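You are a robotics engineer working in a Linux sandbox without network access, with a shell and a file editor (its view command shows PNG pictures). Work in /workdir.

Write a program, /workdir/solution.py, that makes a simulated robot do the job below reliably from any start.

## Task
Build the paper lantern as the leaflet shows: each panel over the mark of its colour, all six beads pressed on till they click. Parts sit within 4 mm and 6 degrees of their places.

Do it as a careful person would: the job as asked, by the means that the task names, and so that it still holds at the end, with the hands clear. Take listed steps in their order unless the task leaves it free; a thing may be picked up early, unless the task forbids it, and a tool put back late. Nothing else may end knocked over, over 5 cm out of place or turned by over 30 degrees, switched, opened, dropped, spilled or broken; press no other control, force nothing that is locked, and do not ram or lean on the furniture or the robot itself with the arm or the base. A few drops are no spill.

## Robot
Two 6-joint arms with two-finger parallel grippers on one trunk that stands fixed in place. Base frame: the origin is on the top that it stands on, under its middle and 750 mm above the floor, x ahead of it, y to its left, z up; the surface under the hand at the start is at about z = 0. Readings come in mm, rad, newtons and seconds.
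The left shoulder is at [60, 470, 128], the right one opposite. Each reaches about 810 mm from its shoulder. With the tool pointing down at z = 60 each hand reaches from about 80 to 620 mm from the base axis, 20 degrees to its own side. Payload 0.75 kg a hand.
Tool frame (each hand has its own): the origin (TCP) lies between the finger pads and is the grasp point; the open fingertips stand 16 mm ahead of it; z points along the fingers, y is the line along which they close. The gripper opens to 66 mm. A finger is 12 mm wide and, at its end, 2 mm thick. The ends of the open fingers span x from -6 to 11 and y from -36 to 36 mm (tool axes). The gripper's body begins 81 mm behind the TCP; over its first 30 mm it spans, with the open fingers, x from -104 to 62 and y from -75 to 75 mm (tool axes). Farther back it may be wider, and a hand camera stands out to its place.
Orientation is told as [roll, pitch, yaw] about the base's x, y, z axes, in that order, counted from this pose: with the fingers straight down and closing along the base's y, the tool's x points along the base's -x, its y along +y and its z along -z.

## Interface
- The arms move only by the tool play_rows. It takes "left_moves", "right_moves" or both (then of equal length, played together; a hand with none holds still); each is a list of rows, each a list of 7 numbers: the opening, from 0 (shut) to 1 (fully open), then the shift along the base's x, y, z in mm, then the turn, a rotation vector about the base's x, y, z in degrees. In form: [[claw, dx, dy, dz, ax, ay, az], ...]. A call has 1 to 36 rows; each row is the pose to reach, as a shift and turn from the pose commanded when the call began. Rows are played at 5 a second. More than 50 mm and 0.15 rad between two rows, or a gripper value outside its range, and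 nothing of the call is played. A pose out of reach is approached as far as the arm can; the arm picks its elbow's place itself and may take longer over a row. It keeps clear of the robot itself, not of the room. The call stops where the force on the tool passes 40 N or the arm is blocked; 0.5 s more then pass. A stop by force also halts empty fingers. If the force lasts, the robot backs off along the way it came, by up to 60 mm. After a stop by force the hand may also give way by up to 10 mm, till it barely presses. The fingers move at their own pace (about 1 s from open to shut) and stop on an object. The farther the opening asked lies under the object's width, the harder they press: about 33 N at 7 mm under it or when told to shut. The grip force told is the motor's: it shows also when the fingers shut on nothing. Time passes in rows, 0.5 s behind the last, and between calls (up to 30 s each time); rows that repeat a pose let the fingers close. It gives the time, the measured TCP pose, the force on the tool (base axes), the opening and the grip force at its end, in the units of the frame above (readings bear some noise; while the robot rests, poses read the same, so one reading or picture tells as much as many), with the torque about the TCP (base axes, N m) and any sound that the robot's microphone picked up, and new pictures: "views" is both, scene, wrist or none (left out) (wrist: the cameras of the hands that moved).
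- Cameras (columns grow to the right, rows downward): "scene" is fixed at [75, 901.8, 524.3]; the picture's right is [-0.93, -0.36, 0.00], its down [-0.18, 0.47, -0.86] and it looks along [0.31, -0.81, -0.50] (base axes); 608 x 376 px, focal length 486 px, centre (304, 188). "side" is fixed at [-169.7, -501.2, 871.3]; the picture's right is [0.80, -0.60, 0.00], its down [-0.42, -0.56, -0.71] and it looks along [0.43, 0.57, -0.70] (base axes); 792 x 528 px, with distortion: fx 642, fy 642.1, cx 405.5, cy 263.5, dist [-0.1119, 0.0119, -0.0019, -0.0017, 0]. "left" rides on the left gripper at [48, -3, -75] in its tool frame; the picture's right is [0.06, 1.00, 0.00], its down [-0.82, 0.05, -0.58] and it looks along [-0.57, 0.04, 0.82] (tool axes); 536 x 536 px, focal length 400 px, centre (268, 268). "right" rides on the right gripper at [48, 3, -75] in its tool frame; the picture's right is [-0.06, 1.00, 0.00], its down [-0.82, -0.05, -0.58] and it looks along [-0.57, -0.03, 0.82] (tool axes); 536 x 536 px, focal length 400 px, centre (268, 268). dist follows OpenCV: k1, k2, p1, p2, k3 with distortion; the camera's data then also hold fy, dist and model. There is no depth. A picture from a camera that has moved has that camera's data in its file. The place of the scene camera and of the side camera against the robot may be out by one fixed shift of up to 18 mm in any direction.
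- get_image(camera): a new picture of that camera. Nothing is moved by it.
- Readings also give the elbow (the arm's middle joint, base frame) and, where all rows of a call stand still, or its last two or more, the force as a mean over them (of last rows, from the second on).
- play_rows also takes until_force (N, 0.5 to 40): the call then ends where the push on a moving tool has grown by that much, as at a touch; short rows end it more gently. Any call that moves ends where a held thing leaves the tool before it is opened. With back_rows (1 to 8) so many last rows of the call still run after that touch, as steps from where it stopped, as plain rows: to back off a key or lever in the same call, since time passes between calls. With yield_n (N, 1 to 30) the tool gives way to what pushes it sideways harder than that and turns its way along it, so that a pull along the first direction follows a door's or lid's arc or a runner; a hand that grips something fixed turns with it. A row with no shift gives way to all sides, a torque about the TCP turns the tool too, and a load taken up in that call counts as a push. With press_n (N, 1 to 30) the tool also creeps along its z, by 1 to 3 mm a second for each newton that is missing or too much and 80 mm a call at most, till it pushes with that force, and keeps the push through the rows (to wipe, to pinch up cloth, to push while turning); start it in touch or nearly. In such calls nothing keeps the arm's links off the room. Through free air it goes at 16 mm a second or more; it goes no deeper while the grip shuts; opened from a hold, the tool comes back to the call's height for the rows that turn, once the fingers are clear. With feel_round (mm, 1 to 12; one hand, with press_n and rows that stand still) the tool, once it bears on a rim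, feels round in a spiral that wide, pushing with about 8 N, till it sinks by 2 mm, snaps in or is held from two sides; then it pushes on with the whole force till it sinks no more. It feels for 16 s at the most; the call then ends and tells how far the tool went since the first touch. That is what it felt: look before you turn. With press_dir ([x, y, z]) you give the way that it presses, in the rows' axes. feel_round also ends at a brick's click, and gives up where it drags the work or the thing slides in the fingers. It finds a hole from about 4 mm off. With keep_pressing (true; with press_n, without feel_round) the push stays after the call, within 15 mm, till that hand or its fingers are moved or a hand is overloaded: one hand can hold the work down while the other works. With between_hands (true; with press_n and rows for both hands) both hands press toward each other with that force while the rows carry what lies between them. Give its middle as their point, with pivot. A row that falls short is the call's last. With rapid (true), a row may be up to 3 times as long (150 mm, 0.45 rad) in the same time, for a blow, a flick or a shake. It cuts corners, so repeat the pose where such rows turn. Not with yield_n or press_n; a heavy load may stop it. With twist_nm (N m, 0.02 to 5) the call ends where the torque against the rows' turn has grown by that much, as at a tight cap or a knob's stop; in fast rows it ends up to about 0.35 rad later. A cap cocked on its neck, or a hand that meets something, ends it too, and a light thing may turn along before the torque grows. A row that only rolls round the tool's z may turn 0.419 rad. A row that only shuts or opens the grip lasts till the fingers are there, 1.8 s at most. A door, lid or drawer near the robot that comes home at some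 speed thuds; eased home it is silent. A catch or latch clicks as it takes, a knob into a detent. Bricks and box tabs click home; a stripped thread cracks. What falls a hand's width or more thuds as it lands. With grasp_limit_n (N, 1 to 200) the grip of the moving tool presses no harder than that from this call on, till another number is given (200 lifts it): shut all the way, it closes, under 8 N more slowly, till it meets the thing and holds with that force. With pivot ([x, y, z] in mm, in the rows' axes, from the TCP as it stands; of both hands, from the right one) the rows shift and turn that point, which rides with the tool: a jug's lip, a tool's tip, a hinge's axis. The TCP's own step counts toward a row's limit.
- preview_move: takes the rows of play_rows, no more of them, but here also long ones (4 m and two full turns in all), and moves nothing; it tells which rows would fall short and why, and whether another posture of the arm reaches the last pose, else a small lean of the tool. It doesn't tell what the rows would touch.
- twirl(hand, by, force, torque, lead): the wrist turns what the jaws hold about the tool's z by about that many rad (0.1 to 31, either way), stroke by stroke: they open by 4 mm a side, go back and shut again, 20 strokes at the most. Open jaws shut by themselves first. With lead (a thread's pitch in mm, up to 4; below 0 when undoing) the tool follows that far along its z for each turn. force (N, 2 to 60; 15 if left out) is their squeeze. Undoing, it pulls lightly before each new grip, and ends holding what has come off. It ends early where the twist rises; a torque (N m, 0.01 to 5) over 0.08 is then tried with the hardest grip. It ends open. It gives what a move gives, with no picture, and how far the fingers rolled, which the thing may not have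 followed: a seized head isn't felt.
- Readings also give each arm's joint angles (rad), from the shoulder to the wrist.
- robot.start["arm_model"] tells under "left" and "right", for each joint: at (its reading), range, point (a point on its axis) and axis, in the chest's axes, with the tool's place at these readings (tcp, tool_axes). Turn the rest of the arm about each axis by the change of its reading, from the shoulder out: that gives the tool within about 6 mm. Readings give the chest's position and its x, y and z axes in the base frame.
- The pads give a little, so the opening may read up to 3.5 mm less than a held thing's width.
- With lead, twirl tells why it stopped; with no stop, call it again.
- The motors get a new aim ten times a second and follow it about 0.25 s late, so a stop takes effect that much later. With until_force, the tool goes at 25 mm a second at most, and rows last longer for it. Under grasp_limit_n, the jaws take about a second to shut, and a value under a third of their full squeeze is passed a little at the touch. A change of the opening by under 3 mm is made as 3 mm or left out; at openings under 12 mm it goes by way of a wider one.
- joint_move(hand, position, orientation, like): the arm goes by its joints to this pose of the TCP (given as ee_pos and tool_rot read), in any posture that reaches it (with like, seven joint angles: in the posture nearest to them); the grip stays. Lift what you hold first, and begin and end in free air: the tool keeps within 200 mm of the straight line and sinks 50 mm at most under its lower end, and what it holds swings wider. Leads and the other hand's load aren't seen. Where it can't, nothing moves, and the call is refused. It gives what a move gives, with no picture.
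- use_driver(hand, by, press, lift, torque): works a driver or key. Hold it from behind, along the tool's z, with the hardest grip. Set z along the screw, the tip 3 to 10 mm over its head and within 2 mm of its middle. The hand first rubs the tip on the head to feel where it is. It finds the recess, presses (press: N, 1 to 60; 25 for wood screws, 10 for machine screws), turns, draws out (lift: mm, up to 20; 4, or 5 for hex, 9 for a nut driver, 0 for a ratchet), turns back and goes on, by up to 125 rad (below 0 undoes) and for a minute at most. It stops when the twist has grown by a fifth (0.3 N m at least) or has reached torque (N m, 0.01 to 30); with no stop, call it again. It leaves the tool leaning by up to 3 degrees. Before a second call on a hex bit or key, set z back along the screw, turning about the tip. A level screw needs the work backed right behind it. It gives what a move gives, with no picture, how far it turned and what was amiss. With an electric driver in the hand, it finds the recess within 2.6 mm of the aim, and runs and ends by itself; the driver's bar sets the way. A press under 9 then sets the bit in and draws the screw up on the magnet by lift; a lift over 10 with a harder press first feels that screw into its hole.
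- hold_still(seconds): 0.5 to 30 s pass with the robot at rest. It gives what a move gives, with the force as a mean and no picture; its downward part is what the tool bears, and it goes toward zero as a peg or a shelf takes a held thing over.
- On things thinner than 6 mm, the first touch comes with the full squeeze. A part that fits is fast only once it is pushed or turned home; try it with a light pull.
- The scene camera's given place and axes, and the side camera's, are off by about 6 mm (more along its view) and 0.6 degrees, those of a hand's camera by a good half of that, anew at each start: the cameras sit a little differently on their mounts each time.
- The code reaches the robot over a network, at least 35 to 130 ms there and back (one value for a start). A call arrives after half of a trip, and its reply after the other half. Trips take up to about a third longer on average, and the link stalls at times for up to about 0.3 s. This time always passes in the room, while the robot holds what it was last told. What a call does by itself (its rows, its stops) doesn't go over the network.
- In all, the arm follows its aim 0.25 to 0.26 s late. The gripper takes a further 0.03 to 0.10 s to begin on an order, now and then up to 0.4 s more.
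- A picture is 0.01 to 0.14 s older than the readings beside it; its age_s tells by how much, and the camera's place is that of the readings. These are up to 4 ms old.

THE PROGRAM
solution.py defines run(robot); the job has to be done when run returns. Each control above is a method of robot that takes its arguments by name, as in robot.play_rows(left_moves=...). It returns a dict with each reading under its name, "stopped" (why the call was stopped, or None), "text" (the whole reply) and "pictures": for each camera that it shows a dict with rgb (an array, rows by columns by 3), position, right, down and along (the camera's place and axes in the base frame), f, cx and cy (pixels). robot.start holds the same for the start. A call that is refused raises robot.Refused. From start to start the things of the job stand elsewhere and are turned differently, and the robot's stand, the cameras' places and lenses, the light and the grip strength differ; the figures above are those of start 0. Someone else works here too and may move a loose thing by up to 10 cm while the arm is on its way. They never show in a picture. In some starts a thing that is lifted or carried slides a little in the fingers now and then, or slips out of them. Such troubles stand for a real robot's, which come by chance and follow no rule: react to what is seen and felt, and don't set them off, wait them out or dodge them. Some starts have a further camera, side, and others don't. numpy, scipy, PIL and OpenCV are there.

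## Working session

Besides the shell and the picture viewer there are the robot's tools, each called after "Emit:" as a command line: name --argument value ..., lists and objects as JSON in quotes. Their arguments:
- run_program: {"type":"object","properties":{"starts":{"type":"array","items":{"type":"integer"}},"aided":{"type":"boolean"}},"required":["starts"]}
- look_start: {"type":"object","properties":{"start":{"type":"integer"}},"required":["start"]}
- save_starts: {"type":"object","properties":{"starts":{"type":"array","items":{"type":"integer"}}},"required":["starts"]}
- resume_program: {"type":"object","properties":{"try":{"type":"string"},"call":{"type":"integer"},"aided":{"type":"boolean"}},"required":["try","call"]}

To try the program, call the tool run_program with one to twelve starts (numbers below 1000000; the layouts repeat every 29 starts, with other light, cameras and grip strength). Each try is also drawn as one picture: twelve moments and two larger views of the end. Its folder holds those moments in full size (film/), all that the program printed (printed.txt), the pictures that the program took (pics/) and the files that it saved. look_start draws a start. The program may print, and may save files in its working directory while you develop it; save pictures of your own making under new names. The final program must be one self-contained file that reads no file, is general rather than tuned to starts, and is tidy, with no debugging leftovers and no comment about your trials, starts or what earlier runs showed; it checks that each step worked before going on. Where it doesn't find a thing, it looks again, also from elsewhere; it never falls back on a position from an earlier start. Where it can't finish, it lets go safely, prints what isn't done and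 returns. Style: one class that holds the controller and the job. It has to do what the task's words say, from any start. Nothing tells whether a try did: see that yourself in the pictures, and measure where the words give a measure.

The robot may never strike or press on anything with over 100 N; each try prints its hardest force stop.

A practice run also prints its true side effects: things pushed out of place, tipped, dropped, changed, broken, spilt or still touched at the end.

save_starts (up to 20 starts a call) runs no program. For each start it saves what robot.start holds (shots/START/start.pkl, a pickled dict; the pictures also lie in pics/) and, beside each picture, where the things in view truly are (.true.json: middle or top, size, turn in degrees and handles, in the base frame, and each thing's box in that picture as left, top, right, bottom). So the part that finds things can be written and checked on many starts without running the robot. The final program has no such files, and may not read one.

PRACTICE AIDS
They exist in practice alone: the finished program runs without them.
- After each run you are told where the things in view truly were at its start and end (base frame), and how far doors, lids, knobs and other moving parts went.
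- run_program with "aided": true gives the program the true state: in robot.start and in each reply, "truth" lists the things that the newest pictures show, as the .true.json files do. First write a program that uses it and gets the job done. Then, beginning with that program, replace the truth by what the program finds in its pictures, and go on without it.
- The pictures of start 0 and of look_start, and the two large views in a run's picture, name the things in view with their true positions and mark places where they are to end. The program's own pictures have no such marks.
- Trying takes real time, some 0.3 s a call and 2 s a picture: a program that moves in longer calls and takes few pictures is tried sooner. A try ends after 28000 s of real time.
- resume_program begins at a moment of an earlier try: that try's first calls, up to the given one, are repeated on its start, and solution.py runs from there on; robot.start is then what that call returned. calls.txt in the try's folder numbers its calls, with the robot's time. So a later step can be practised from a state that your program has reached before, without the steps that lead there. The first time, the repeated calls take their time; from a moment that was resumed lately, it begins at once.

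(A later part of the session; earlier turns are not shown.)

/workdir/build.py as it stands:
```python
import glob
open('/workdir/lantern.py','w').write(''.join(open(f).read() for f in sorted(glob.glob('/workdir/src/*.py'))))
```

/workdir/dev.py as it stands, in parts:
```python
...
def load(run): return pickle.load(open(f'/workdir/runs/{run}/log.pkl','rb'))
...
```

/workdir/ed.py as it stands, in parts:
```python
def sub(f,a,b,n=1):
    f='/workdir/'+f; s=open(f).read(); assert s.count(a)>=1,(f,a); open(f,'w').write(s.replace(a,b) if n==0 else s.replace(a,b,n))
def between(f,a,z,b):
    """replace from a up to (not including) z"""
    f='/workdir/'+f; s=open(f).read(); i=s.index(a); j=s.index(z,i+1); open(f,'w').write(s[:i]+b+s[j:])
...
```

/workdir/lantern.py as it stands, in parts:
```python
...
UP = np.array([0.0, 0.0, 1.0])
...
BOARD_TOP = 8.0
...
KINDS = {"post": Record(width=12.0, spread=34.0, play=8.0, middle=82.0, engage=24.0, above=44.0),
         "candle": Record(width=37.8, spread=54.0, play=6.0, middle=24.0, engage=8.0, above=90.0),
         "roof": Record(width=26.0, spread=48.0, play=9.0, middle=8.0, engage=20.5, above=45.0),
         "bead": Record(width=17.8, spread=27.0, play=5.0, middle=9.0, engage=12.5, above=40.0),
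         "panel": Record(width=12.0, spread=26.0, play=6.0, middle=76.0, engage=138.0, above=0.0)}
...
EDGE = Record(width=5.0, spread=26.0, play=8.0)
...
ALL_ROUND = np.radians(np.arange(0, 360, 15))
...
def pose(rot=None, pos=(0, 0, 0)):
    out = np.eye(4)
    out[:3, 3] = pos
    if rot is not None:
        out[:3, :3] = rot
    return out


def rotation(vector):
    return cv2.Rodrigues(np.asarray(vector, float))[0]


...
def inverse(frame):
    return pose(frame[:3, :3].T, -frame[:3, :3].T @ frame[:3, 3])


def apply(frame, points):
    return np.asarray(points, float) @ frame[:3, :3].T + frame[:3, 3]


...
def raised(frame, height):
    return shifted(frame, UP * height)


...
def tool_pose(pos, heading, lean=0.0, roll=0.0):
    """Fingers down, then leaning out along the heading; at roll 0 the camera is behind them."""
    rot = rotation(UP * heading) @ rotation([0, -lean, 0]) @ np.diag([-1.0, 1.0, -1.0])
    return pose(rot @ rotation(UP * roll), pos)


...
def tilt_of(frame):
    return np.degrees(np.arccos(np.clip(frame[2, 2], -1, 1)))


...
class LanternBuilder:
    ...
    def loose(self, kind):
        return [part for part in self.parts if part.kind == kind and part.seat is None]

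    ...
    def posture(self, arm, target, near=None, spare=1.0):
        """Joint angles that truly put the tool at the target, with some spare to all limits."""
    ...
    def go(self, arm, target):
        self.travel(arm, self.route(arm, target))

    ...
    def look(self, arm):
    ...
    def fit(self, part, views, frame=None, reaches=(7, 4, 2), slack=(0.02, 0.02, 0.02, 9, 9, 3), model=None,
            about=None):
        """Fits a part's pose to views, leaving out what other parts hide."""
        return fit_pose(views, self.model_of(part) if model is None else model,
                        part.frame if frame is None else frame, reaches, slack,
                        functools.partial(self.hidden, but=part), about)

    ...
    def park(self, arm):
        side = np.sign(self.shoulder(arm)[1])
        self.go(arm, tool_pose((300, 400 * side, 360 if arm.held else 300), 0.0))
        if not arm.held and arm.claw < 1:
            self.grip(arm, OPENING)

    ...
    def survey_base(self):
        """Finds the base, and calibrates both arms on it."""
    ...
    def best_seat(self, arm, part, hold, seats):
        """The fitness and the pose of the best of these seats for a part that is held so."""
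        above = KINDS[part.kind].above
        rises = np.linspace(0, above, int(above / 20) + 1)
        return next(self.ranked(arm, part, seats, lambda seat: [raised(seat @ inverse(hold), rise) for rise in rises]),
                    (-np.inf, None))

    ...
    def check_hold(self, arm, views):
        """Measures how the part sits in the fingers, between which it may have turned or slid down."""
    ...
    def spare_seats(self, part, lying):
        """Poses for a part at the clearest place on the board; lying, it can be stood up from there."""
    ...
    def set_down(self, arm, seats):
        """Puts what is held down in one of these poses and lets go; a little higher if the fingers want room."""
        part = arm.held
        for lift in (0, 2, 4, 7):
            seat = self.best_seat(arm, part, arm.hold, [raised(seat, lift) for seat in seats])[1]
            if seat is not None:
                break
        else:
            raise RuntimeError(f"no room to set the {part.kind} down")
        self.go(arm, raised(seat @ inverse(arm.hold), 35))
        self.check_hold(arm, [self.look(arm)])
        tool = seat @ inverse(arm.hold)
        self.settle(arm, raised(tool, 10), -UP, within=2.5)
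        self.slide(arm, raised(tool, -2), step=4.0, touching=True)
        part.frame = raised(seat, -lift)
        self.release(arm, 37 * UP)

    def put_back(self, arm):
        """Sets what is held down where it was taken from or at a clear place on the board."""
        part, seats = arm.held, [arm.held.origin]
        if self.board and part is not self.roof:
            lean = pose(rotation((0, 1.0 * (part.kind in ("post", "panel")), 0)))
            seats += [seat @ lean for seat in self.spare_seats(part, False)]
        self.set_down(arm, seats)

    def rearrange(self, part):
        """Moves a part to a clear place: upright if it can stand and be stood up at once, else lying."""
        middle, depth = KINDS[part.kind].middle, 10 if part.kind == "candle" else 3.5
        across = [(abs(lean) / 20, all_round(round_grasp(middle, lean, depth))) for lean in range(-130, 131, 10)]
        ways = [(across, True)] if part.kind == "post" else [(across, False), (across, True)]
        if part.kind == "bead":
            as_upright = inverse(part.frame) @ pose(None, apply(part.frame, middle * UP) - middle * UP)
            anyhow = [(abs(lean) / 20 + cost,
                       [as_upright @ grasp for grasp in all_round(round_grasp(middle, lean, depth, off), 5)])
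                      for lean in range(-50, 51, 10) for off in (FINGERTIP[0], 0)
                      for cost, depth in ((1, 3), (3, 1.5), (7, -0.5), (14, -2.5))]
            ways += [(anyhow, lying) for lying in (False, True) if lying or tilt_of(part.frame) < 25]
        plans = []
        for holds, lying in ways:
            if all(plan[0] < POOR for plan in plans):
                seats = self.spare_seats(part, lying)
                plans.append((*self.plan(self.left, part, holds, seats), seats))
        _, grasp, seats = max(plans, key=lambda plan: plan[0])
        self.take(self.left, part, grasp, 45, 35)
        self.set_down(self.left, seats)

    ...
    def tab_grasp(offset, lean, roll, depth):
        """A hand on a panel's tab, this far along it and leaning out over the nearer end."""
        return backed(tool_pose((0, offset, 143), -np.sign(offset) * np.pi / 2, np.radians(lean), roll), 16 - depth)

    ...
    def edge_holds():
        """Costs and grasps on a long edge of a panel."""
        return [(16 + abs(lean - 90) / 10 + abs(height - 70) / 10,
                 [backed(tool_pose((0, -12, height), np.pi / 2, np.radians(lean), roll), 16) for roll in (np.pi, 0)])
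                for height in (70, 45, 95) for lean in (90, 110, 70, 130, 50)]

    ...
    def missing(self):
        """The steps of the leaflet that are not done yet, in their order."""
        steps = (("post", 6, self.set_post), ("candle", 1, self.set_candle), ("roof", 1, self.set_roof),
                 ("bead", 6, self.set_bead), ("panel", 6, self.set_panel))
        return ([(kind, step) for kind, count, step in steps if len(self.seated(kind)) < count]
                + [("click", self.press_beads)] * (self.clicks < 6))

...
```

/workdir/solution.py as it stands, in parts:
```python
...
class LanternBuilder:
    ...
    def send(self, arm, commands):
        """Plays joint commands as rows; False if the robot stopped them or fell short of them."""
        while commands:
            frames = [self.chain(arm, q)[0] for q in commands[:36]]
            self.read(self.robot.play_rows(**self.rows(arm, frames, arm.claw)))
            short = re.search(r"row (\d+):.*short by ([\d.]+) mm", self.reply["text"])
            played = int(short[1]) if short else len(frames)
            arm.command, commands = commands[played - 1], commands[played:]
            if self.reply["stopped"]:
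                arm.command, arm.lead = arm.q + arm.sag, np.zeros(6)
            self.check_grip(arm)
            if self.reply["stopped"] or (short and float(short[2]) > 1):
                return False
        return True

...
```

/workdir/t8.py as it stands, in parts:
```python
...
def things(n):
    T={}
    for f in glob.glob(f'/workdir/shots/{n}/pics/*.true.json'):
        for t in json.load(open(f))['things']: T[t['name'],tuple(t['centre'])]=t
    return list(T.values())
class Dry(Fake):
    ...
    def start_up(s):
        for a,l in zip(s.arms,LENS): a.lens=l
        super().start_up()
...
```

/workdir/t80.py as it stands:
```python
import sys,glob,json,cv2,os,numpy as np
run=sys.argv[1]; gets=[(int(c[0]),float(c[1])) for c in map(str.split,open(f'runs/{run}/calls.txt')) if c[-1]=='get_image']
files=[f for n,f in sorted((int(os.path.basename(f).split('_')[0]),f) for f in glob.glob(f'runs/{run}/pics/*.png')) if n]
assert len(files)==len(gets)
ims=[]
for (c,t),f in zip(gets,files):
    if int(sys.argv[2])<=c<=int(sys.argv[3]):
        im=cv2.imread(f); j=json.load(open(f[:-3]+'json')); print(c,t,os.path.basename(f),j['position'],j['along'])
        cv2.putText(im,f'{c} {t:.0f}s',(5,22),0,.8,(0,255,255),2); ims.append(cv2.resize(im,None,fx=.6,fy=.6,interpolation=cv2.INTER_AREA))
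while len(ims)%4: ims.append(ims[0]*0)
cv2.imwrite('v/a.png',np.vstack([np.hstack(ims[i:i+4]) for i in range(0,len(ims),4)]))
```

View /workdir/v/a.png

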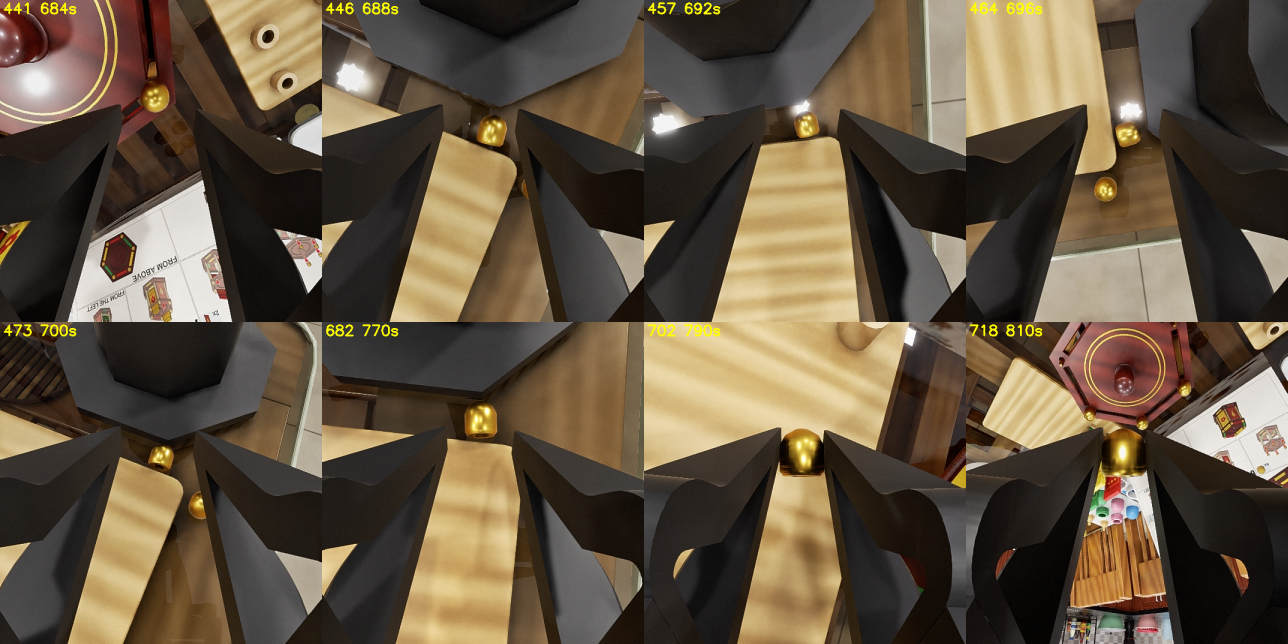

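```bash
cd /workdir && python3 t80.py 085_start331 255 366; grep -v preview_move runs/085_start331/calls.txt | awk '$1>255 && $1<=346' | tr '\n' ';' | sed 's/play_rows/P/g; s/get_image/I/g' | cut -c1-3000; echo; sed -n 1130,1260p solution.py
```

```text
257 418.3 295_left.png [289.0, 286.4, 360.4] [-0.0001, -0.5913, -0.8065]
259 422.3 298_left.png [195.2, 201.9, 362.8] [0.5302, -0.0922, -0.8428]
264 426.4 303_left.png [184.1, 392.4, 113.7] [0.8224, -0.3951, -0.4092]
267 429.6 306_left.png [271.5, 408.1, 119.6] [0.4536, -0.6342, -0.6261]
269 435.8 308_left.png [330.2, 320.0, 158.1] [0.1186, 0.0933, -0.9885]
271 443.6 310_left.png [340.2, 322.2, 151.6] [0.2419, 0.0985, -0.9653]
278 458.9 318_left.png [359.3, 161.8, 301.6] [0.1785, -0.2264, -0.9575]
295 484.8 336_left.png [350.4, 164.6, 263.4] [0.1753, -0.2035, -0.9632]
297 486.3 338_left.png [350.2, 165.9, 277.1] [0.1776, -0.2031, -0.9629]
305 494.1 346_left.png [137.9, 357.2, 336.2] [0.4239, -0.0831, -0.9018]
308 496.5 350_left.png [257.2, 482.0, 332.5] [0.0662, -0.0068, -0.9978]
310 498.5 352_left.png [160.1, 593.1, 329.3] [0.4333, 0.1023, -0.8954]
312 500.9 354_left.png [326.4, 580.0, 326.9] [0.3769, 0.1701, -0.9105]
314 503.0 356_left.png [255.0, 457.5, 329.9] [0.4324, -0.0111, -0.9016]
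316 504.8 358_left.png [315.5, 369.2, 328.3] [0.3943, -0.1526, -0.9063]
320 509.9 362_left.png [164.3, 396.1, 149.2] [0.5132, -0.3121, -0.7995]
325 514.3 367_left.png [227.7, 463.1, 121.3] [0.0212, -0.7925, -0.6095]
330 520.8 372_left.png [230.7, 353.9, 161.0] [0.1095, 0.1138, -0.9875]
344 538.4 387_left.png [155.0, 297.9, 327.7] [0.3575, -0.14, -0.9233]
346 540.3 389_left.png [260.4, 382.6, 329.4] [0.0285, -0.0225, -0.9993]
350 542.7 393_left.png [163.8, 541.0, 326.4] [0.4311, -0.0361, -0.9016]
353 544.8 396_left.png [326.5, 523.4, 324.2] [0.4014, 0.0859, -0.9118]
355 546.9 398_left.png [262.2, 405.2, 330.6] [0.4116, -0.1185, -0.9036]
357 548.8 400_left.png [324.7, 307.8, 328.5] [0.3572, -0.2083, -0.9105]
359 555.1 403_left.png [326.6, 460.1, 123.9] [0.7693, 0.0097, -0.6387]
361 558.9 405_left.png [374.8, 550.1, 121.7] [0.4262, -0.6448, -0.6346]
363 565.0 407_left.png [382.8, 376.6, 125.0] [0.3595, 0.644, -0.6753]
365 575.9 409_left.png [403.4, 426.2, 144.8] [0.3758, 0.4265, -0.8228]
256 418.3 s P;257 418.3 s I;258 422.2 s P;259 422.3 s I;263 426.3 s P;264 426.4 s I;266 429.6 s P;267 429.6 s I;268 435.7 s P;269 435.8 s I;270 443.5 s P;271 443.6 s I;272 445.3 s P;273 446.9 s P;274 448.8 s P;275 450.2 s P;276 451.9 s P;277 458.9 s P;278 458.9 s I;279 460.8 s P;280 462.4 s P;281 463.7 s P;282 464.9 s P;283 466.9 s P;284 468.3 s P;285 470.2 s P;286 471.6 s P;287 473.6 s P;288 475.1 s P;289 477.1 s P;290 478.9 s P;291 480.8 s P;292 482.0 s P;293 483.4 s P;294 484.8 s P;295 484.8 s I;296 486.2 s P;297 486.3 s I;298 487.2 s P;299 488.6 s P;300 490.1 s P;301 490.9 s P;304 494.1 s P;305 494.1 s I;307 496.4 s P;308 496.5 s I;309 498.5 s P;310 498.5 s I;311 500.7 s P;312 500.9 s I;313 502.9 s P;314 503.0 s I;315 504.8 s P;316 504.8 s I;319 509.8 s P;320 509.9 s I;324 514.2 s P;325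 514.3 s I;329 520.8 s P;330 520.8 s I;338 532.8 s P;339 533.5 s P;340 535.1 s P;341 535.9 s P;343 538.4 s P;344 538.4 s I;345 540.2 s P;346 540.3 s I;

    def viewpoint(arm, target, distance, heading, slant, roll=0.0, rise=0.12):
        """The tool's pose from which the camera sees the target slant rad off the vertical."""
        ray = unit(arm.lens[:3, 2] - rise * arm.lens[:3, 1])
        frame = tool_pose((0, 0, 0), heading, slant - np.arccos(ray[2]))
        frame[:3, :3] = rotation(frame[:3, :3] @ ray * roll) @ frame[:3, :3]
        return shifted(frame, target - apply(frame, arm.lens[:3, 3] + ray * distance))

    def look_at(self, arm, target, distance, turn, slant, roll=0.0, rise=0.12):
        """A view of the target from about there (degrees; turn counts from the arm's bearing), or None."""
        target = np.asarray(target, float)
        heading = self.bearing(arm, target)
        for further, share, flatter in itertools.product((1, 1.25, 1.6, 0.8), (1, 0.5, 0), (0, 15, -15, 30, 45, -40)):
            path = self.route(arm, self.viewpoint(arm, target, distance * further,
                                                  heading + np.radians(turn * share),
                                                  np.radians(slant + flatter), np.radians(roll), rise), 16.0, 3)
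            if path is not None:
                self.travel(arm, path + path[-1:])
                return self.look(arm)
        return None

    def hidden(self, view, points, but=None):
        """Which points the known parts hide in this view."""
        eye, hidden = view["cam"][:3, 3], np.zeros(len(points), bool)
        rays = unit(points - eye)
        for part in self.parts:
            centre, reach = BOUNDS[part.kind]
            near = np.linalg.norm(np.cross(apply(part.frame, centre) - eye, rays), axis=1) < reach
            if part is not but and near.any():
                hidden[near] |= covered(part.kind, part.frame, eye, points[near])
        return hidden

    def see(self, arm, target, *looks):
        """Those of the views that can be had."""
        return [view for view in (self.look_at(arm, target, *look) for look in looks) if view]

    def fit(self, part, views, frame=None, reaches=(7, 4, 2), slack=(0.02, 0.02, 0.02, 9, 9, 3), model=None,
            about=None):
        """Fits a part's pose to views, leaving out what other parts hide."""
        return fit_pose(views, self.model_of(part) if model is None else model,
                        part.frame if frame is None else frame, reaches, slack,
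                        functools.partial(self.hidden, but=part), about)

    def locate(self, part, views, slack, about=None):
        """The best of the fits begun at the part's pose and beside it.

        That is level, or shifted in the x-z plane of about and turned about its y."""
        steps = [pose(None, (4, 0, 0)), pose(None, (0, 4, 0))]
        if about is not None:
            steps = [steps[0], pose(None, 4 * UP), pose(rotation((0, 0.045, 0))), pose(rotation((0, 0.09, 0)))]
            steps = [about @ step @ inverse(about) for step in steps]
        fits = [self.fit(part, views, step @ part.frame, (14, 8, 4, 2), slack, about=about)
                for step in (np.eye(4), *steps, *map(inverse, steps))]
        return max(fits, key=lambda fit: fit.good * (1 - apart(fit.frame, part.frame) / 100))

    @staticmethod
    def is_shown(part, views, fit):
        """Whether a fit has found the part: by its edges and, for a bead or the candle, by its colour."""
        if part.kind not in ("bead", "candle"):
            return fit.share > 0.35
        kind = KINDS[part.kind]
        disc = apply(fit.frame, kind.middle * UP) + [kind.width / 4 * level(turn) for turn in ALL_ROUND]
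        colour = np.mean([sample(likeness(view, part.kind), project(view, disc)[None]) for view in views])
        return fit.share + min(colour, 0.45) > 0.68

    def model_of(self, part):
        if part.kind == "panel":
            return functools.partial(panel_model, part.colour)
        if part.kind == "base":
            return functools.partial(frame_model, self.colours, [post.seat for post in self.seated("post")])
        return MODELS[part.kind]

    # ------------------------------------------------------------ calibration

    def calibrate(self):
        """Fits joint offsets, stands, camera mounts and the landmarks' poses to all sightings."""
        spread = np.r_[np.radians([0.4, 0.5, 0.5, 3, 3, 0.3]), np.radians([0.3, 0.3, 0.1]), 1, 1, 2,
                       np.radians([0.4, 0.4, 0.4]), 4, 4, 4]
        prior = 1 / np.concatenate([spread, spread] + [mark.slack for mark in self.marks]) ** 2
        for _ in range(4):
            state = [np.r_[arm.offsets, gap(np.eye(4), arm.stand), gap(np.eye(4), arm.mount)]
                     for arm in self.arms]
            normal, pull = np.diag(prior), -prior * np.r_[state[0], state[1], np.zeros(len(prior) - 36)]
            for arm, q, mark, seen, covariance in self.sightings:
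                camera = self.camera(arm, q)
                measured = camera @ seen
                spin = np.kron(np.eye(2), camera[:3, :3])
                tool, jacobian, _ = self.chain(arm, q + arm.offsets)
                rows = np.zeros((6, len(prior)))
                first, place = 0 if arm is self.left else 18, measured[:3, 3]
                rows[:, first:first + 18] = np.hstack([lever(place, tool[:3, 3]) @ jacobian,
                                                       lever(place, np.zeros(3)),
                                                       lever(place, camera[:3, 3]) @ spin])
                rows[:, 36 + 6 * mark:42 + 6 * mark] = -np.eye(6)
                error = gap(measured, self.marks[mark].frame)
                weight = np.linalg.inv(spin @ covariance @ spin.T + np.diag([1e-6] * 3 + [0.12] * 3))
                weight /= 1 + error @ weight @ error / 40
                normal += rows.T @ weight @ rows
                pull += rows.T @ weight @ error
            step = np.linalg.solve(normal, pull)
            for arm, change in zip(self.arms, step[:36].reshape(2, 18)):
                arm.offsets = arm.offsets + change[:6]
                arm.stand = nudged(arm.stand, change[6:12])
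                arm.mount = nudged(arm.mount, change[12:])
            for mark, change in zip(self.marks, step[36:].reshape(-1, 6)):
                mark.frame = nudged(mark.frame, change)

    def add_sighting(self, view, part, fit):
        """Calibrates with one more view of a part; a part that has moved is a new landmark."""
        known = sum(sighting[0] is view["arm"] for sighting in self.sightings)
        moved = np.linalg.norm(gap(part.frame, fit.frame) * (80, 80, 80, 1, 1, 1))
        if part.mark is None or moved > (45 if known < 2 else 15 if known < 5 else 8):
            part.mark = len(self.marks)
            if part is self.base:
                self.marks.append(Record(frame=yawed(yaw_of(fit.frame), fit.frame[:3, 3] * (1, 1, 0)),
                                         slack=(1e-5, 1e-5, 1, 99, 99, 1e-3)))
            else:
                self.marks.append(Record(frame=fit.frame, slack=(0.05, 0.05, 1, 99, 99, 20)))
        spin = np.kron(np.eye(2), view["cam"][:3, :3])
        covariance = spin.T @ np.linalg.inv(fit.information + 1e-6 * np.eye(6)) @ spin
        self.sightings.append((view["arm"], view["q"], part.mark, inverse(view["cam"]) @ fit.frame, covariance))
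        self.calibrate()
        part.frame = self.marks[part.mark].frame
        self.move_lantern(self.base.frame)

    def move_lantern(self, frame):
        self.base.frame = frame
        for part in self.parts:
            if part.seat is not None:
                part.frame = frame @ part.seat

    def sight_base(self, view):
```

View /workdir/v/a.png

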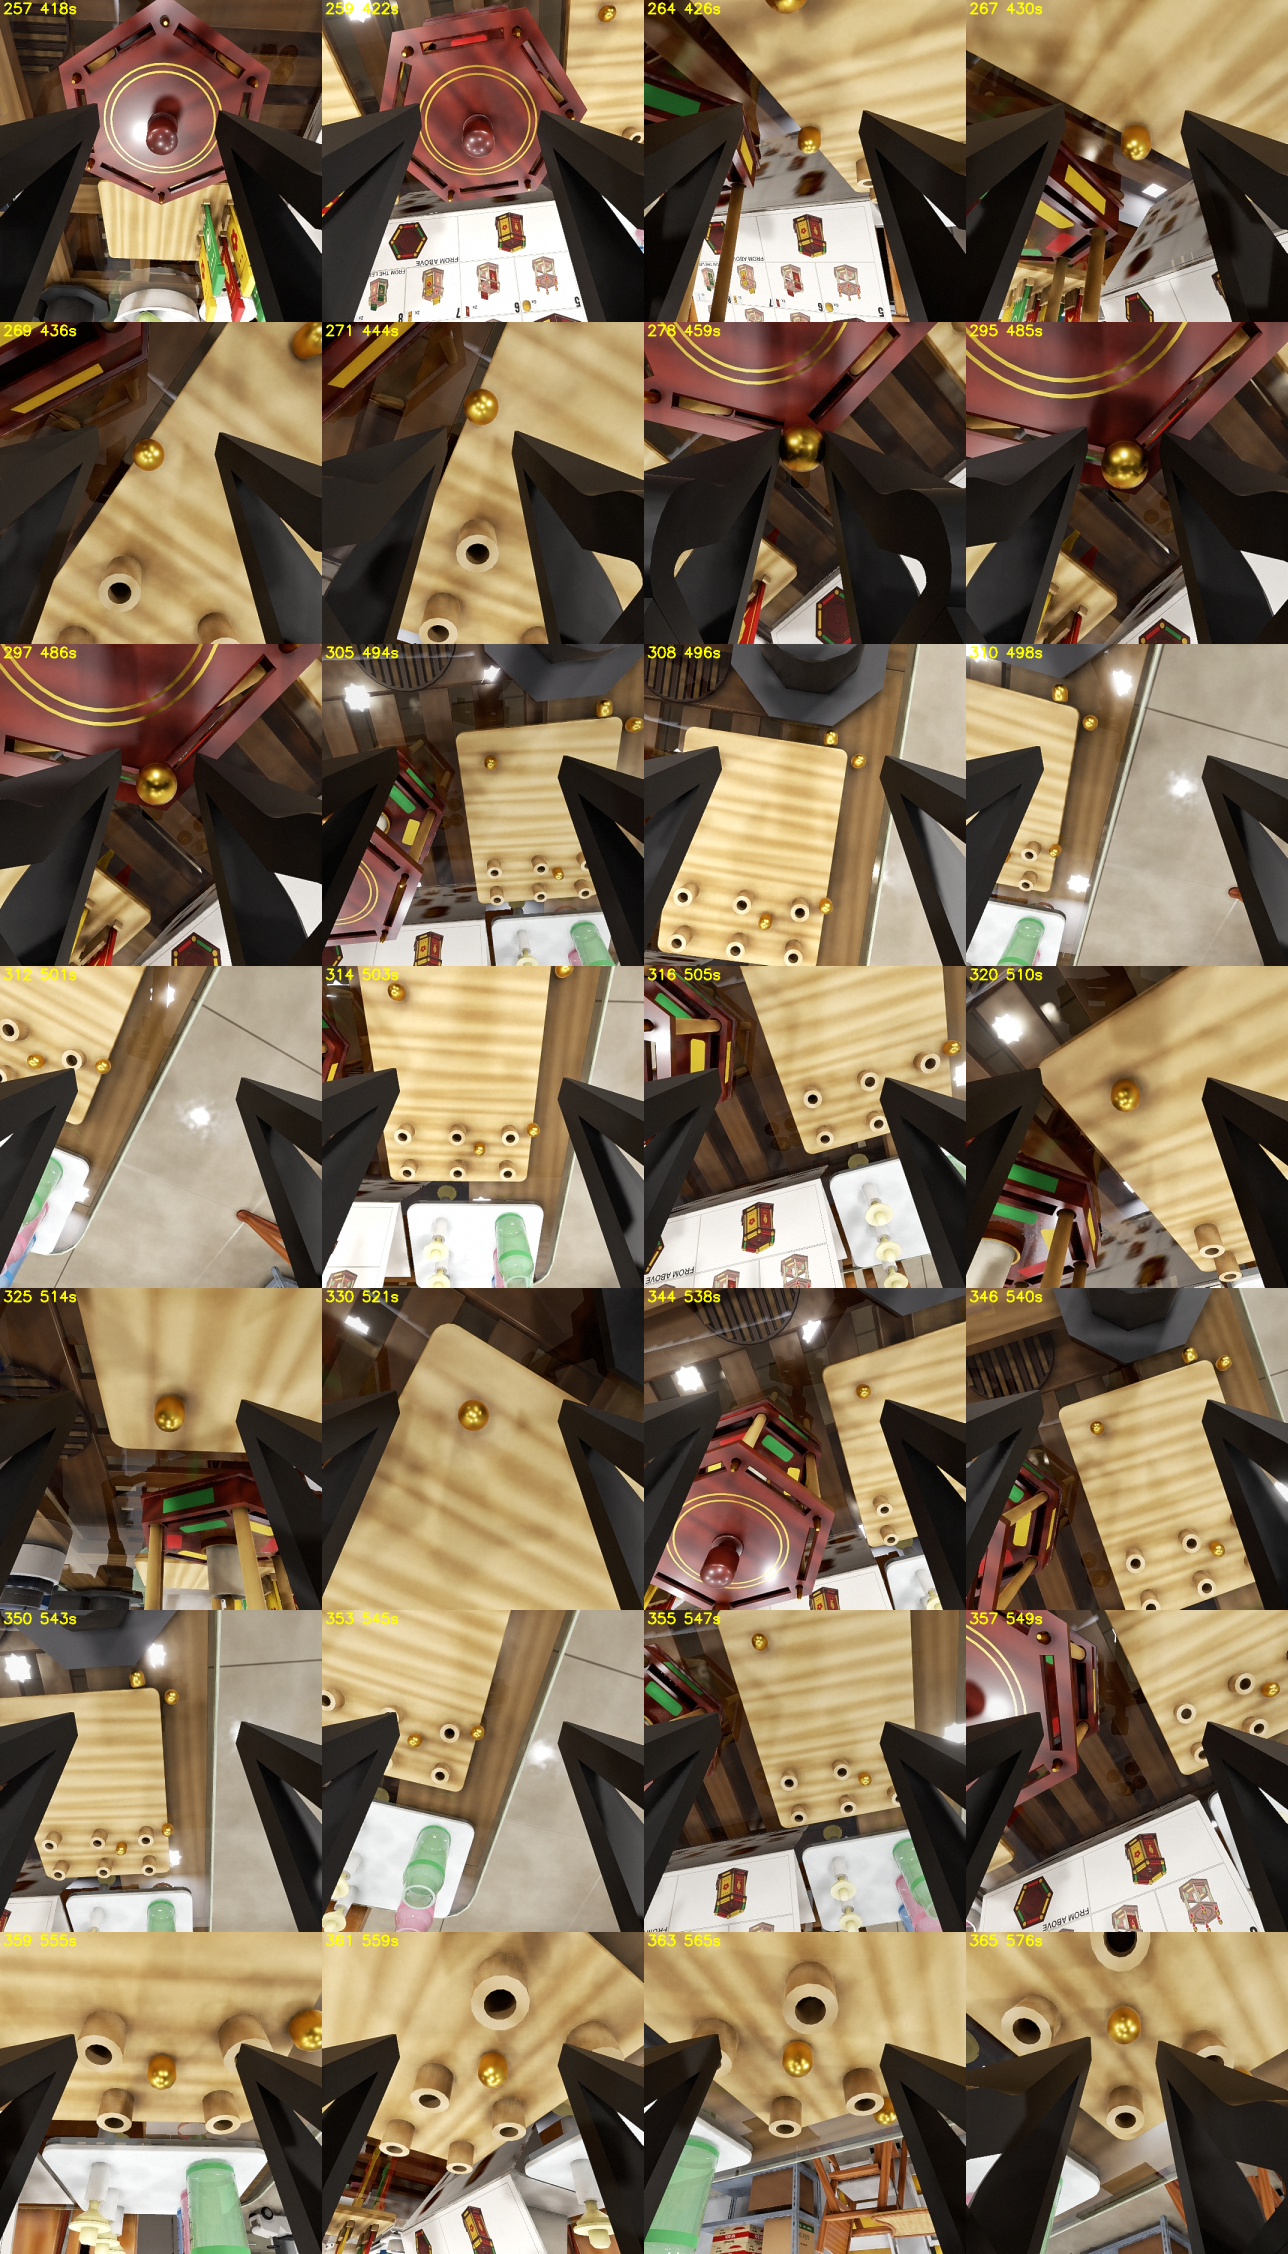

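```bash
cd /workdir && cat ed.py; ls src; grep -n "def distance" -B3 src/*.py | head; grep -n "np.vstack(part.shape))\[:, 2\].min()" src/*.py; grep -n "def set_down" src/*.py; head -50 t82.py
```

```text
def sub(f,a,b,n=1):
    f='/workdir/'+f; s=open(f).read(); assert s.count(a)>=1,(f,a); open(f,'w').write(s.replace(a,b) if n==0 else s.replace(a,b,n))
def between(f,a,z,b):
    """replace from a up to (not including) z"""
    f='/workdir/'+f; s=open(f).read(); i=s.index(a); j=s.index(z,i+1); open(f,'w').write(s[:i]+b+s[j:])
A,B,C,D,E,F='src/a_head.py','src/b_vision.py','src/c_control.py','src/d_find.py','src/e_hand.py','src/f_job.py'
a_head.py
b_vision.py
c_control.py
d_find.py
e_hand.py
f_job.py
z_tail.py
src/a_head.py-202-LEVEL = (1e-4, 1e-4, 0.2, 20, 20, 1)
src/a_head.py-203-
src/a_head.py-204-
src/a_head.py:205:def distance(shape, frame, points):
src/d_find.py:206:        part.frame = raised(fit.frame, max(0, -apply(fit.frame, np.vstack(part.shape))[:, 2].min()))
src/e_hand.py:242:    def set_down(self, arm, seats):
"""dry run with an audit of the hand's room on every unrouted move"""
import sys; N=list(map(int,sys.argv[1:])); sys.argv=['x']
from t8 import *
class Audit(Dry):
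    def audit(s,arm,path,what):
        names=[]; f=sys._getframe(2)
        while f and len(names)<3: names.append(f.f_code.co_name); f=f.f_back
        worst=(99,None)
        for q in path:
            B=s.balls(arm,q,loaded=False); tip=apply(s.tool(arm,q),(0,0,10))
            body=np.linalg.norm(B[:,:3]-tip,axis=1)>40
            for p in s.parts:
                if p is arm.held or p is s.other(arm).held: continue
                d=distance(p.shape,p.frame,B[:,:3])-B[:,3]
                worst=min(worst,(round(d[body].min(),1),p.kind+('*' if p.seat is not None else '')),(round(d[~body].min()+4,1),'tip:'+p.kind+('*' if p.seat is not None else '')),key=lambda t:t[0]) if not (p.kind=='bead' and 'leave' in names) else worst
        if worst[0]<5 and not (worst[1]=='tip:board' and worst[0]>3): print('LOW',what,worst,arm.held and arm.held.kind,'<'.join(names))
    def slide(s,arm,target,step=12.,touching=False):
        p=s.line(arm,target)
        if p: s.audit(arm,p,'slide')
        return super().slide(arm,target,step,touching)
    def settle(s,arm,target,way,*a,**k):
        goal=s.posture(arm,target,arm.q,spare=0.); back=s.posture(arm,shifted(target,-12*way),arm.q,spare=0.)
        if goal is not None and back is not None:
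            back=back-goal; back=np.where(back<0,-1,1)*np.maximum(np.abs(back),2.5*BAND)
            s.audit(arm,s.swing(arm,arm.q,goal+back-2*np.sign(back)*BAND,12.)+[goal],'settle')
        return super().settle(arm,target,way,*a,**k)
    def glide(s,arm,frames,step):
        s.audit(arm,[q for q in (s.posture(arm,f@inverse(arm.hold),arm.q,spare=0.) for f in frames) if q is not None],'glide'); return super().glide(arm,frames,step)
for n in N:
    st=pickle.load(open(f'/workdir/shots/{n}/start.pkl','rb')); b=Audit(Record(start=st,Refused=KeyboardInterrupt)); b.things=things(n); b.n=n
    c=time.process_time(); print('== layout',n)
    try: b.build()
    except Exception: print(traceback.format_exc()[-600:])
    print('cpu %.0f'%(time.process_time()-c),flush=True)
```

```bash
cd /workdir && cp -r src src_v16 && python3 - <<'EOF'
from ed import *
sub(A,'''def distance(shape, frame, points):''','''def underside(shape, frame):
    return apply(frame, np.vstack(shape))[:, 2].min()


def distance(shape, frame, points):''')
sub(D,"max(0, -apply(fit.frame, np.vstack(part.shape))[:, 2].min())","max(0, -underside(part.shape, fit.frame))")
sub(E,'''        self.go(arm, raised(seat @ inverse(arm.hold), 35))
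        self.check_hold(arm, [self.look(arm)])
        tool = seat @ inverse(arm.hold)
''','''        planned = seat @ inverse(arm.hold)
        self.go(arm, raised(planned, 35))
        self.check_hold(arm, [self.look(arm)])
        if any(self.posture(arm, raised(seat @ inverse(arm.hold), rise), arm.q, 0.2) is None for rise in (0, 37)):
            seat = raised(planned @ arm.hold, underside(part.shape, seat) - underside(part.shape, planned @ arm.hold))
        tool = seat @ inverse(arm.hold)
''')
between(E,'    def put_back(self, arm):','    def rearrange(','''    def put_back(self, arm):
        """Sets what is held down where it was taken from or at a clear place, if need be just as it is held."""
        part, seats = arm.held, [arm.held.origin]
        if self.board and part is not self.roof:
            lean = pose(rotation((0, 1.0 * (part.kind in ("post", "panel")), 0)))
            seats += [seat @ lean for seat in self.spare_seats(part, False)]
            if self.best_seat(arm, part, arm.hold, seats)[1] is None:
                place = (seats[-1] if arm is self.left else self.roof.origin)[:3, 3]
                frames = [tool_pose(place, turn, slant) @ arm.hold for turn in ALL_ROUND for slant in (0, 0.5, 1)]
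                seats = [raised(frame, BOARD_TOP - underside(part.shape, frame)) for frame in frames]
        self.set_down(arm, seats)

''')
EOF
python3 build.py; python3 unused.py lantern.py | head -3; awk 'length>120' lantern.py; cat t8.py | head -90; grep -n "origin" lantern.py
```

```text
unused def run
unused def __init__
attrs never read []
"""whole-job dry run on a true layout"""
from fake import *
import json,glob
def things(n):
    T={}
    for f in glob.glob(f'/workdir/shots/{n}/pics/*.true.json'):
        for t in json.load(open(f))['things']: T[t['name'],tuple(t['centre'])]=t
    return list(T.values())
class Dry(Fake):
    def T(s,name): return [t for t in s.things if name in t['name']]
    def fr(s,t,h,extra=0):
        F=yawed(np.radians(t['yaw']+extra))@pose(rotation((0,np.radians(t.get('tilt',0)),0))); return shifted(F,np.array(t['centre'])-h*F[:3,2])
    def sight_base(s,v):
        if not s.base: s.base=s.add_part('base',s.fr(s.T('base')[0],20)); s.colours=('red','yellow','green')*2
        return True
    def sight_roof(s,v,m):
        s.roof=s.roof or s.add_part('roof',s.fr(s.T('roof')[0],22)); return True
    def survey_posts(s):
        for t in s.T('post'): s.add_part('post',s.fr(t,82)); s.add_part('cup',s.fr(t,82))
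        s.floors['left']=85.
    def survey_board(s):
        assert not s.board,'second survey'
        c=np.mean([t['centre'] for t in s.T('post')],0); s.board=s.add_part('board',pose(None,(c[0]-100,c[1],0))); s.floors['left']=30.
        s.add_part('candle',s.fr(s.T('candle')[0],34))
        for t in s.T('bead'): s.add_part('bead',s.fr(t,9.5))
        if BEADS: s.forget(s.loose('bead')[1:])
        r=np.random.default_rng(s.n)
        while len(s.loose('bead'))<6:
            p=np.array([r.uniform(190,400),c[1]+r.uniform(-100,100),8]); tilt=r.choice([0,0,0,86,125,154])
            if min(distance(q.shape,q.frame,p[None]+9*UP)[0] for q in s.parts if q is not s.board)>16: s.add_part('bead',s.fr(dict(yaw=r.uniform(0,360),tilt=tilt,centre=p+9.5*UP),9.5))
    def survey_panels(s):
        if not s.loose('panel'):
            for t in s.T('panel'): t['tilt']=0; F=s.fr(t,76,90); s.add_part('panel',F,t['name'].split()[0]); s.add_part('rack',F)
        s.floors['right']=60.
    def start_up(s):
        for a,l in zip(s.arms,LENS): a.lens=l
        super().start_up()
BEADS=0
LENS=[a.lens for a in state('025_start0').arms]
if __name__=="__main__":
  pass
for n in map(int,sys.argv[1:]) if __name__=="__main__" else []:
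    st=pickle.load(open(f'/workdir/shots/{n}/start.pkl','rb')); b=Dry(Record(start=st,Refused=KeyboardInterrupt)); b.things=things(n); b.n=n
    c=time.process_time(); print('== layout',n,len(b.T('post')),len(b.T('panel')))
    try: b.build()
    except Exception: print(traceback.format_exc()[-600:])
    print('rows/5',b.t//5,'cpu %.0f'%(time.process_time()-c),flush=True)
26:# The kit, in mm. A part's frame has its origin under its middle; a hexagon has a corner on x.
110:    """The frame turned about its own origin by step[:3] and shifted by step[3:]."""
161:def lever(point, origin):
162:    """Maps a (turn, shift) step about origin to the same step about point."""
164:    out[3:, :3] = np.cross(np.eye(3), point - origin).T
778:        """A part; origin is where it was taken from and, once it is built in, seat is its pose on the base."""
780:                      frame=frame, origin=frame, seat=None, mark=None, faint=False)
1585:        part.frame = part.origin = fit.frame
1770:        part, seats = arm.held, [arm.held.origin]
1775:                place = (seats[-1] if arm is self.left else self.roof.origin)[:3, 3]
```

```bash
cd /workdir && cat > t90.py <<'EOF'
"""put_back with random holds"""
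import sys,copy; N=list(map(int,sys.argv[1:])); sys.argv=['x']
from t8 import *
for n in N:
    st=pickle.load(open(f'/workdir/shots/{n}/start.pkl','rb')); b=Dry(Record(start=st,Refused=KeyboardInterrupt)); b.things=things(n); b.n=n
    b.start_up(); b.survey_base()
    while b.missing()[0][0]!='bead': b.missing()[0][1]()
    r=np.random.default_rng(n); res=[]
    for k in range(10):
        arm=b.left; b.park(arm); bead=b.loose('bead')[0]; old=bead.frame
        R=Rotation.random(random_state=k+100*n).as_matrix()
        arm.held,arm.pinch,arm.hold=bead,bead.pinch,pose(R,(2.4,0,13))@pose(None,-9*UP); arm.claw=0; arm.opening=16.5
        bead.origin=pose(None,(100,470,0)); bead.frame=b.tool(arm)@arm.hold
        t=time.process_time()
        try: b.put_back(arm); res.append('%.0f/%.1f/%.0fs'%(tilt_of(bead.frame),underside(bead.shape,bead.frame),time.process_time()-t))
        except RuntimeError as e: res.append(str(e))
        arm.held=None; bead.frame=old
    for arm,grasp,pinch in ((b.right,b.tab_grasp(-21,50,np.pi,11),KINDS['panel']),(b.right,b.edge_holds()[0][1][0],EDGE),(b.left,b.edge_holds()[0][1][1],EDGE),(b.left,b.tab_grasp(12,15,0.,1),KINDS['panel'])):
        b.park(arm); p=b.loose('panel')[0]; old=p.frame; arm.held,arm.pinch,arm.hold=p,pinch,inverse(grasp); p.pinch=pinch; arm.claw=0; arm.opening=pinch.width-1
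        p.origin=pose(None,(100,470,0)); p.frame=b.tool(arm)@arm.hold
        try: b.put_back(arm); res.append('P %s %.0f %s'%(arm.name,tilt_of(p.frame),p.frame[:3,3].round()))
        except RuntimeError as e: res.append(str(e))
        arm.held=None; p.frame=old; b.park(arm)
    print(n,res,flush=True)
EOF
nproc; for n in 12 0 5 21; do timeout 500 python3 t90.py $n & done; wait
```

```text
2
GO FAIL right [ 300. -400.  300.] [226.   -87.   179.37] [162.63  42.63 102.63] [ 42.   152.97 -18.  ] [ 0.28 -0.33  1.67  0.    1.8   0.28] [1.16 0.2  1.47 0.   1.47 0.11]
GO FAIL right [ 300. -400.  300.] [226.  -87.  101.5] [240.5 120.5 180.5] [ 42.   137.99 -18.  ] [ 0.28 -0.33  1.67  0.    1.8   0.28] [1.16 0.26 1.65 0.   1.23 0.11]
5 ['157/8.0/1s', '65/8.0/1s', '128/8.0/1s', '148/8.0/1s', '61/8.0/1s', '89/8.0/1s', '40/8.0/1s', '77/8.0/1s', '116/8.0/1s', '112/8.0/1s', 'no clear way', 'no clear way', 'P left 90 [271. 446.  38.]', 'P left 57 [339. 428.   8.]']
GO FAIL right [ 300. -400.  300.] [ 224.   -154.    179.37] [162.63  42.63 102.63] [ 42.   108.75 -18.  ] [ 0.28 -0.33  1.67  0.    1.8   0.28] [1.09 0.   1.73 0.   1.41 0.04]
GO FAIL right [ 300. -400.  300.] [ 224.  -154.   101.5] [240.5 120.5 180.5] [ 42.    70.98 -18.  ] [ 0.28 -0.33  1.67  0.    1.8   0.28] [1.09 0.08 1.91 0.   1.15 0.04]
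12 ['123/8.0/1s', '84/8.0/1s', '146/8.0/1s', '160/8.0/1s', '124/8.0/1s', '82/8.0/1s', '156/8.0/1s', '114/8.0/1s', '70/8.0/1s', '85/8.0/1s', 'no clear way', 'no clear way', 'P left 61 [292. 470.  35.]', 'P left 57 [340. 470.   8.]']
GO FAIL right [ 300. -400.  300.] [ 239.   -147.    179.37] [162.63  42.63 102.63] [ 41.99 115.75 -18.01] [ 0.28 -0.33  1.67  0.    1.8   0.28] [1.06 0.04 1.68 0.   1.42 0.02]
GO FAIL right [ 300. -400.  300.] [ 239.  -147.   101.5] [240.5 120.5 180.5] [ 42.    77.99 -18.  ] [ 0.28 -0.33  1.67  0.    1.8   0.28] [1.06 0.12 1.86 0.   1.17 0.02]
0 ['107/8.0/1s', '69/8.0/1s', '162/8.0/1s', '91/8.0/1s', '135/8.0/1s', '155/8.0/1s', '99/8.0/1s', '26/8.0/1s', '131/8.0/1s', '151/8.0/1s', 'no clear way', 'no clear way', 'P left 61 [217. 470.  35.]', 'P left 57 [265. 470.   8.]']
rearranged bead 86 -> 0 cpu 5
GO FAIL right [ 300. -400.  300.] [ 190.   -152.    179.37] [162.63  42.63 102.63] [ 42.   108.36 -18.  ] [ 0.28 -0.33  1.67  0.    1.8   0.28] [ 1.18 -0.04  1.78 -0.    1.4  -0.13]
GO FAIL right [ 300. -400.  300.] [ 190.  -152.   101.5] [240.5 120.5 180.5] [ 42.    66.24 -18.  ] [ 0.28 -0.33  1.67  0.    1.8   0.28] [ 1.18  0.04  1.96 -0.    1.14 -0.13]
21 ['141/8.0/1s', '77/8.0/1s', '86/8.0/1s', '56/8.0/1s', '149/8.0/1s', '23/8.0/1s', '107/8.0/1s', '87/8.0/1s', '41/8.0/1s', '56/8.0/1s', 'no clear way', 'no clear way', 'P left 90 [296. 409.  38.]', 'P left 57 [364. 390.   8.]']
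```

```bash
cd /workdir && sed -i "s/    r=np.random.default_rng(n); res=\[\]/    r=np.random.default_rng(n); res=[]; b.floors['right']=30./; s/for k in range(10):/for k in range(2):/" t90.py && for n in 12 5; do timeout 500 python3 t90.py $n & done; wait; cp wrapper.py solution.py; cat solution.py
```

```text
5 ['157/8.0/1s', '65/8.0/1s', 'P right 50 [274.  -4.  31.]', 'P right 90 [261. -26.  38.]', 'P left 90 [271. 446.  38.]', 'P left 57 [339. 428.   8.]']
12 ['123/8.0/1s', '84/8.0/1s', 'P right 50 [272. -71.  31.]', 'P right 90 [259. -93.  38.]', 'P left 61 [292. 470.  35.]', 'P left 57 [340. 470.   8.]']
import sys; sys.path.insert(0,'/workdir')
from devrun import *
def run(robot): main(robot)
```

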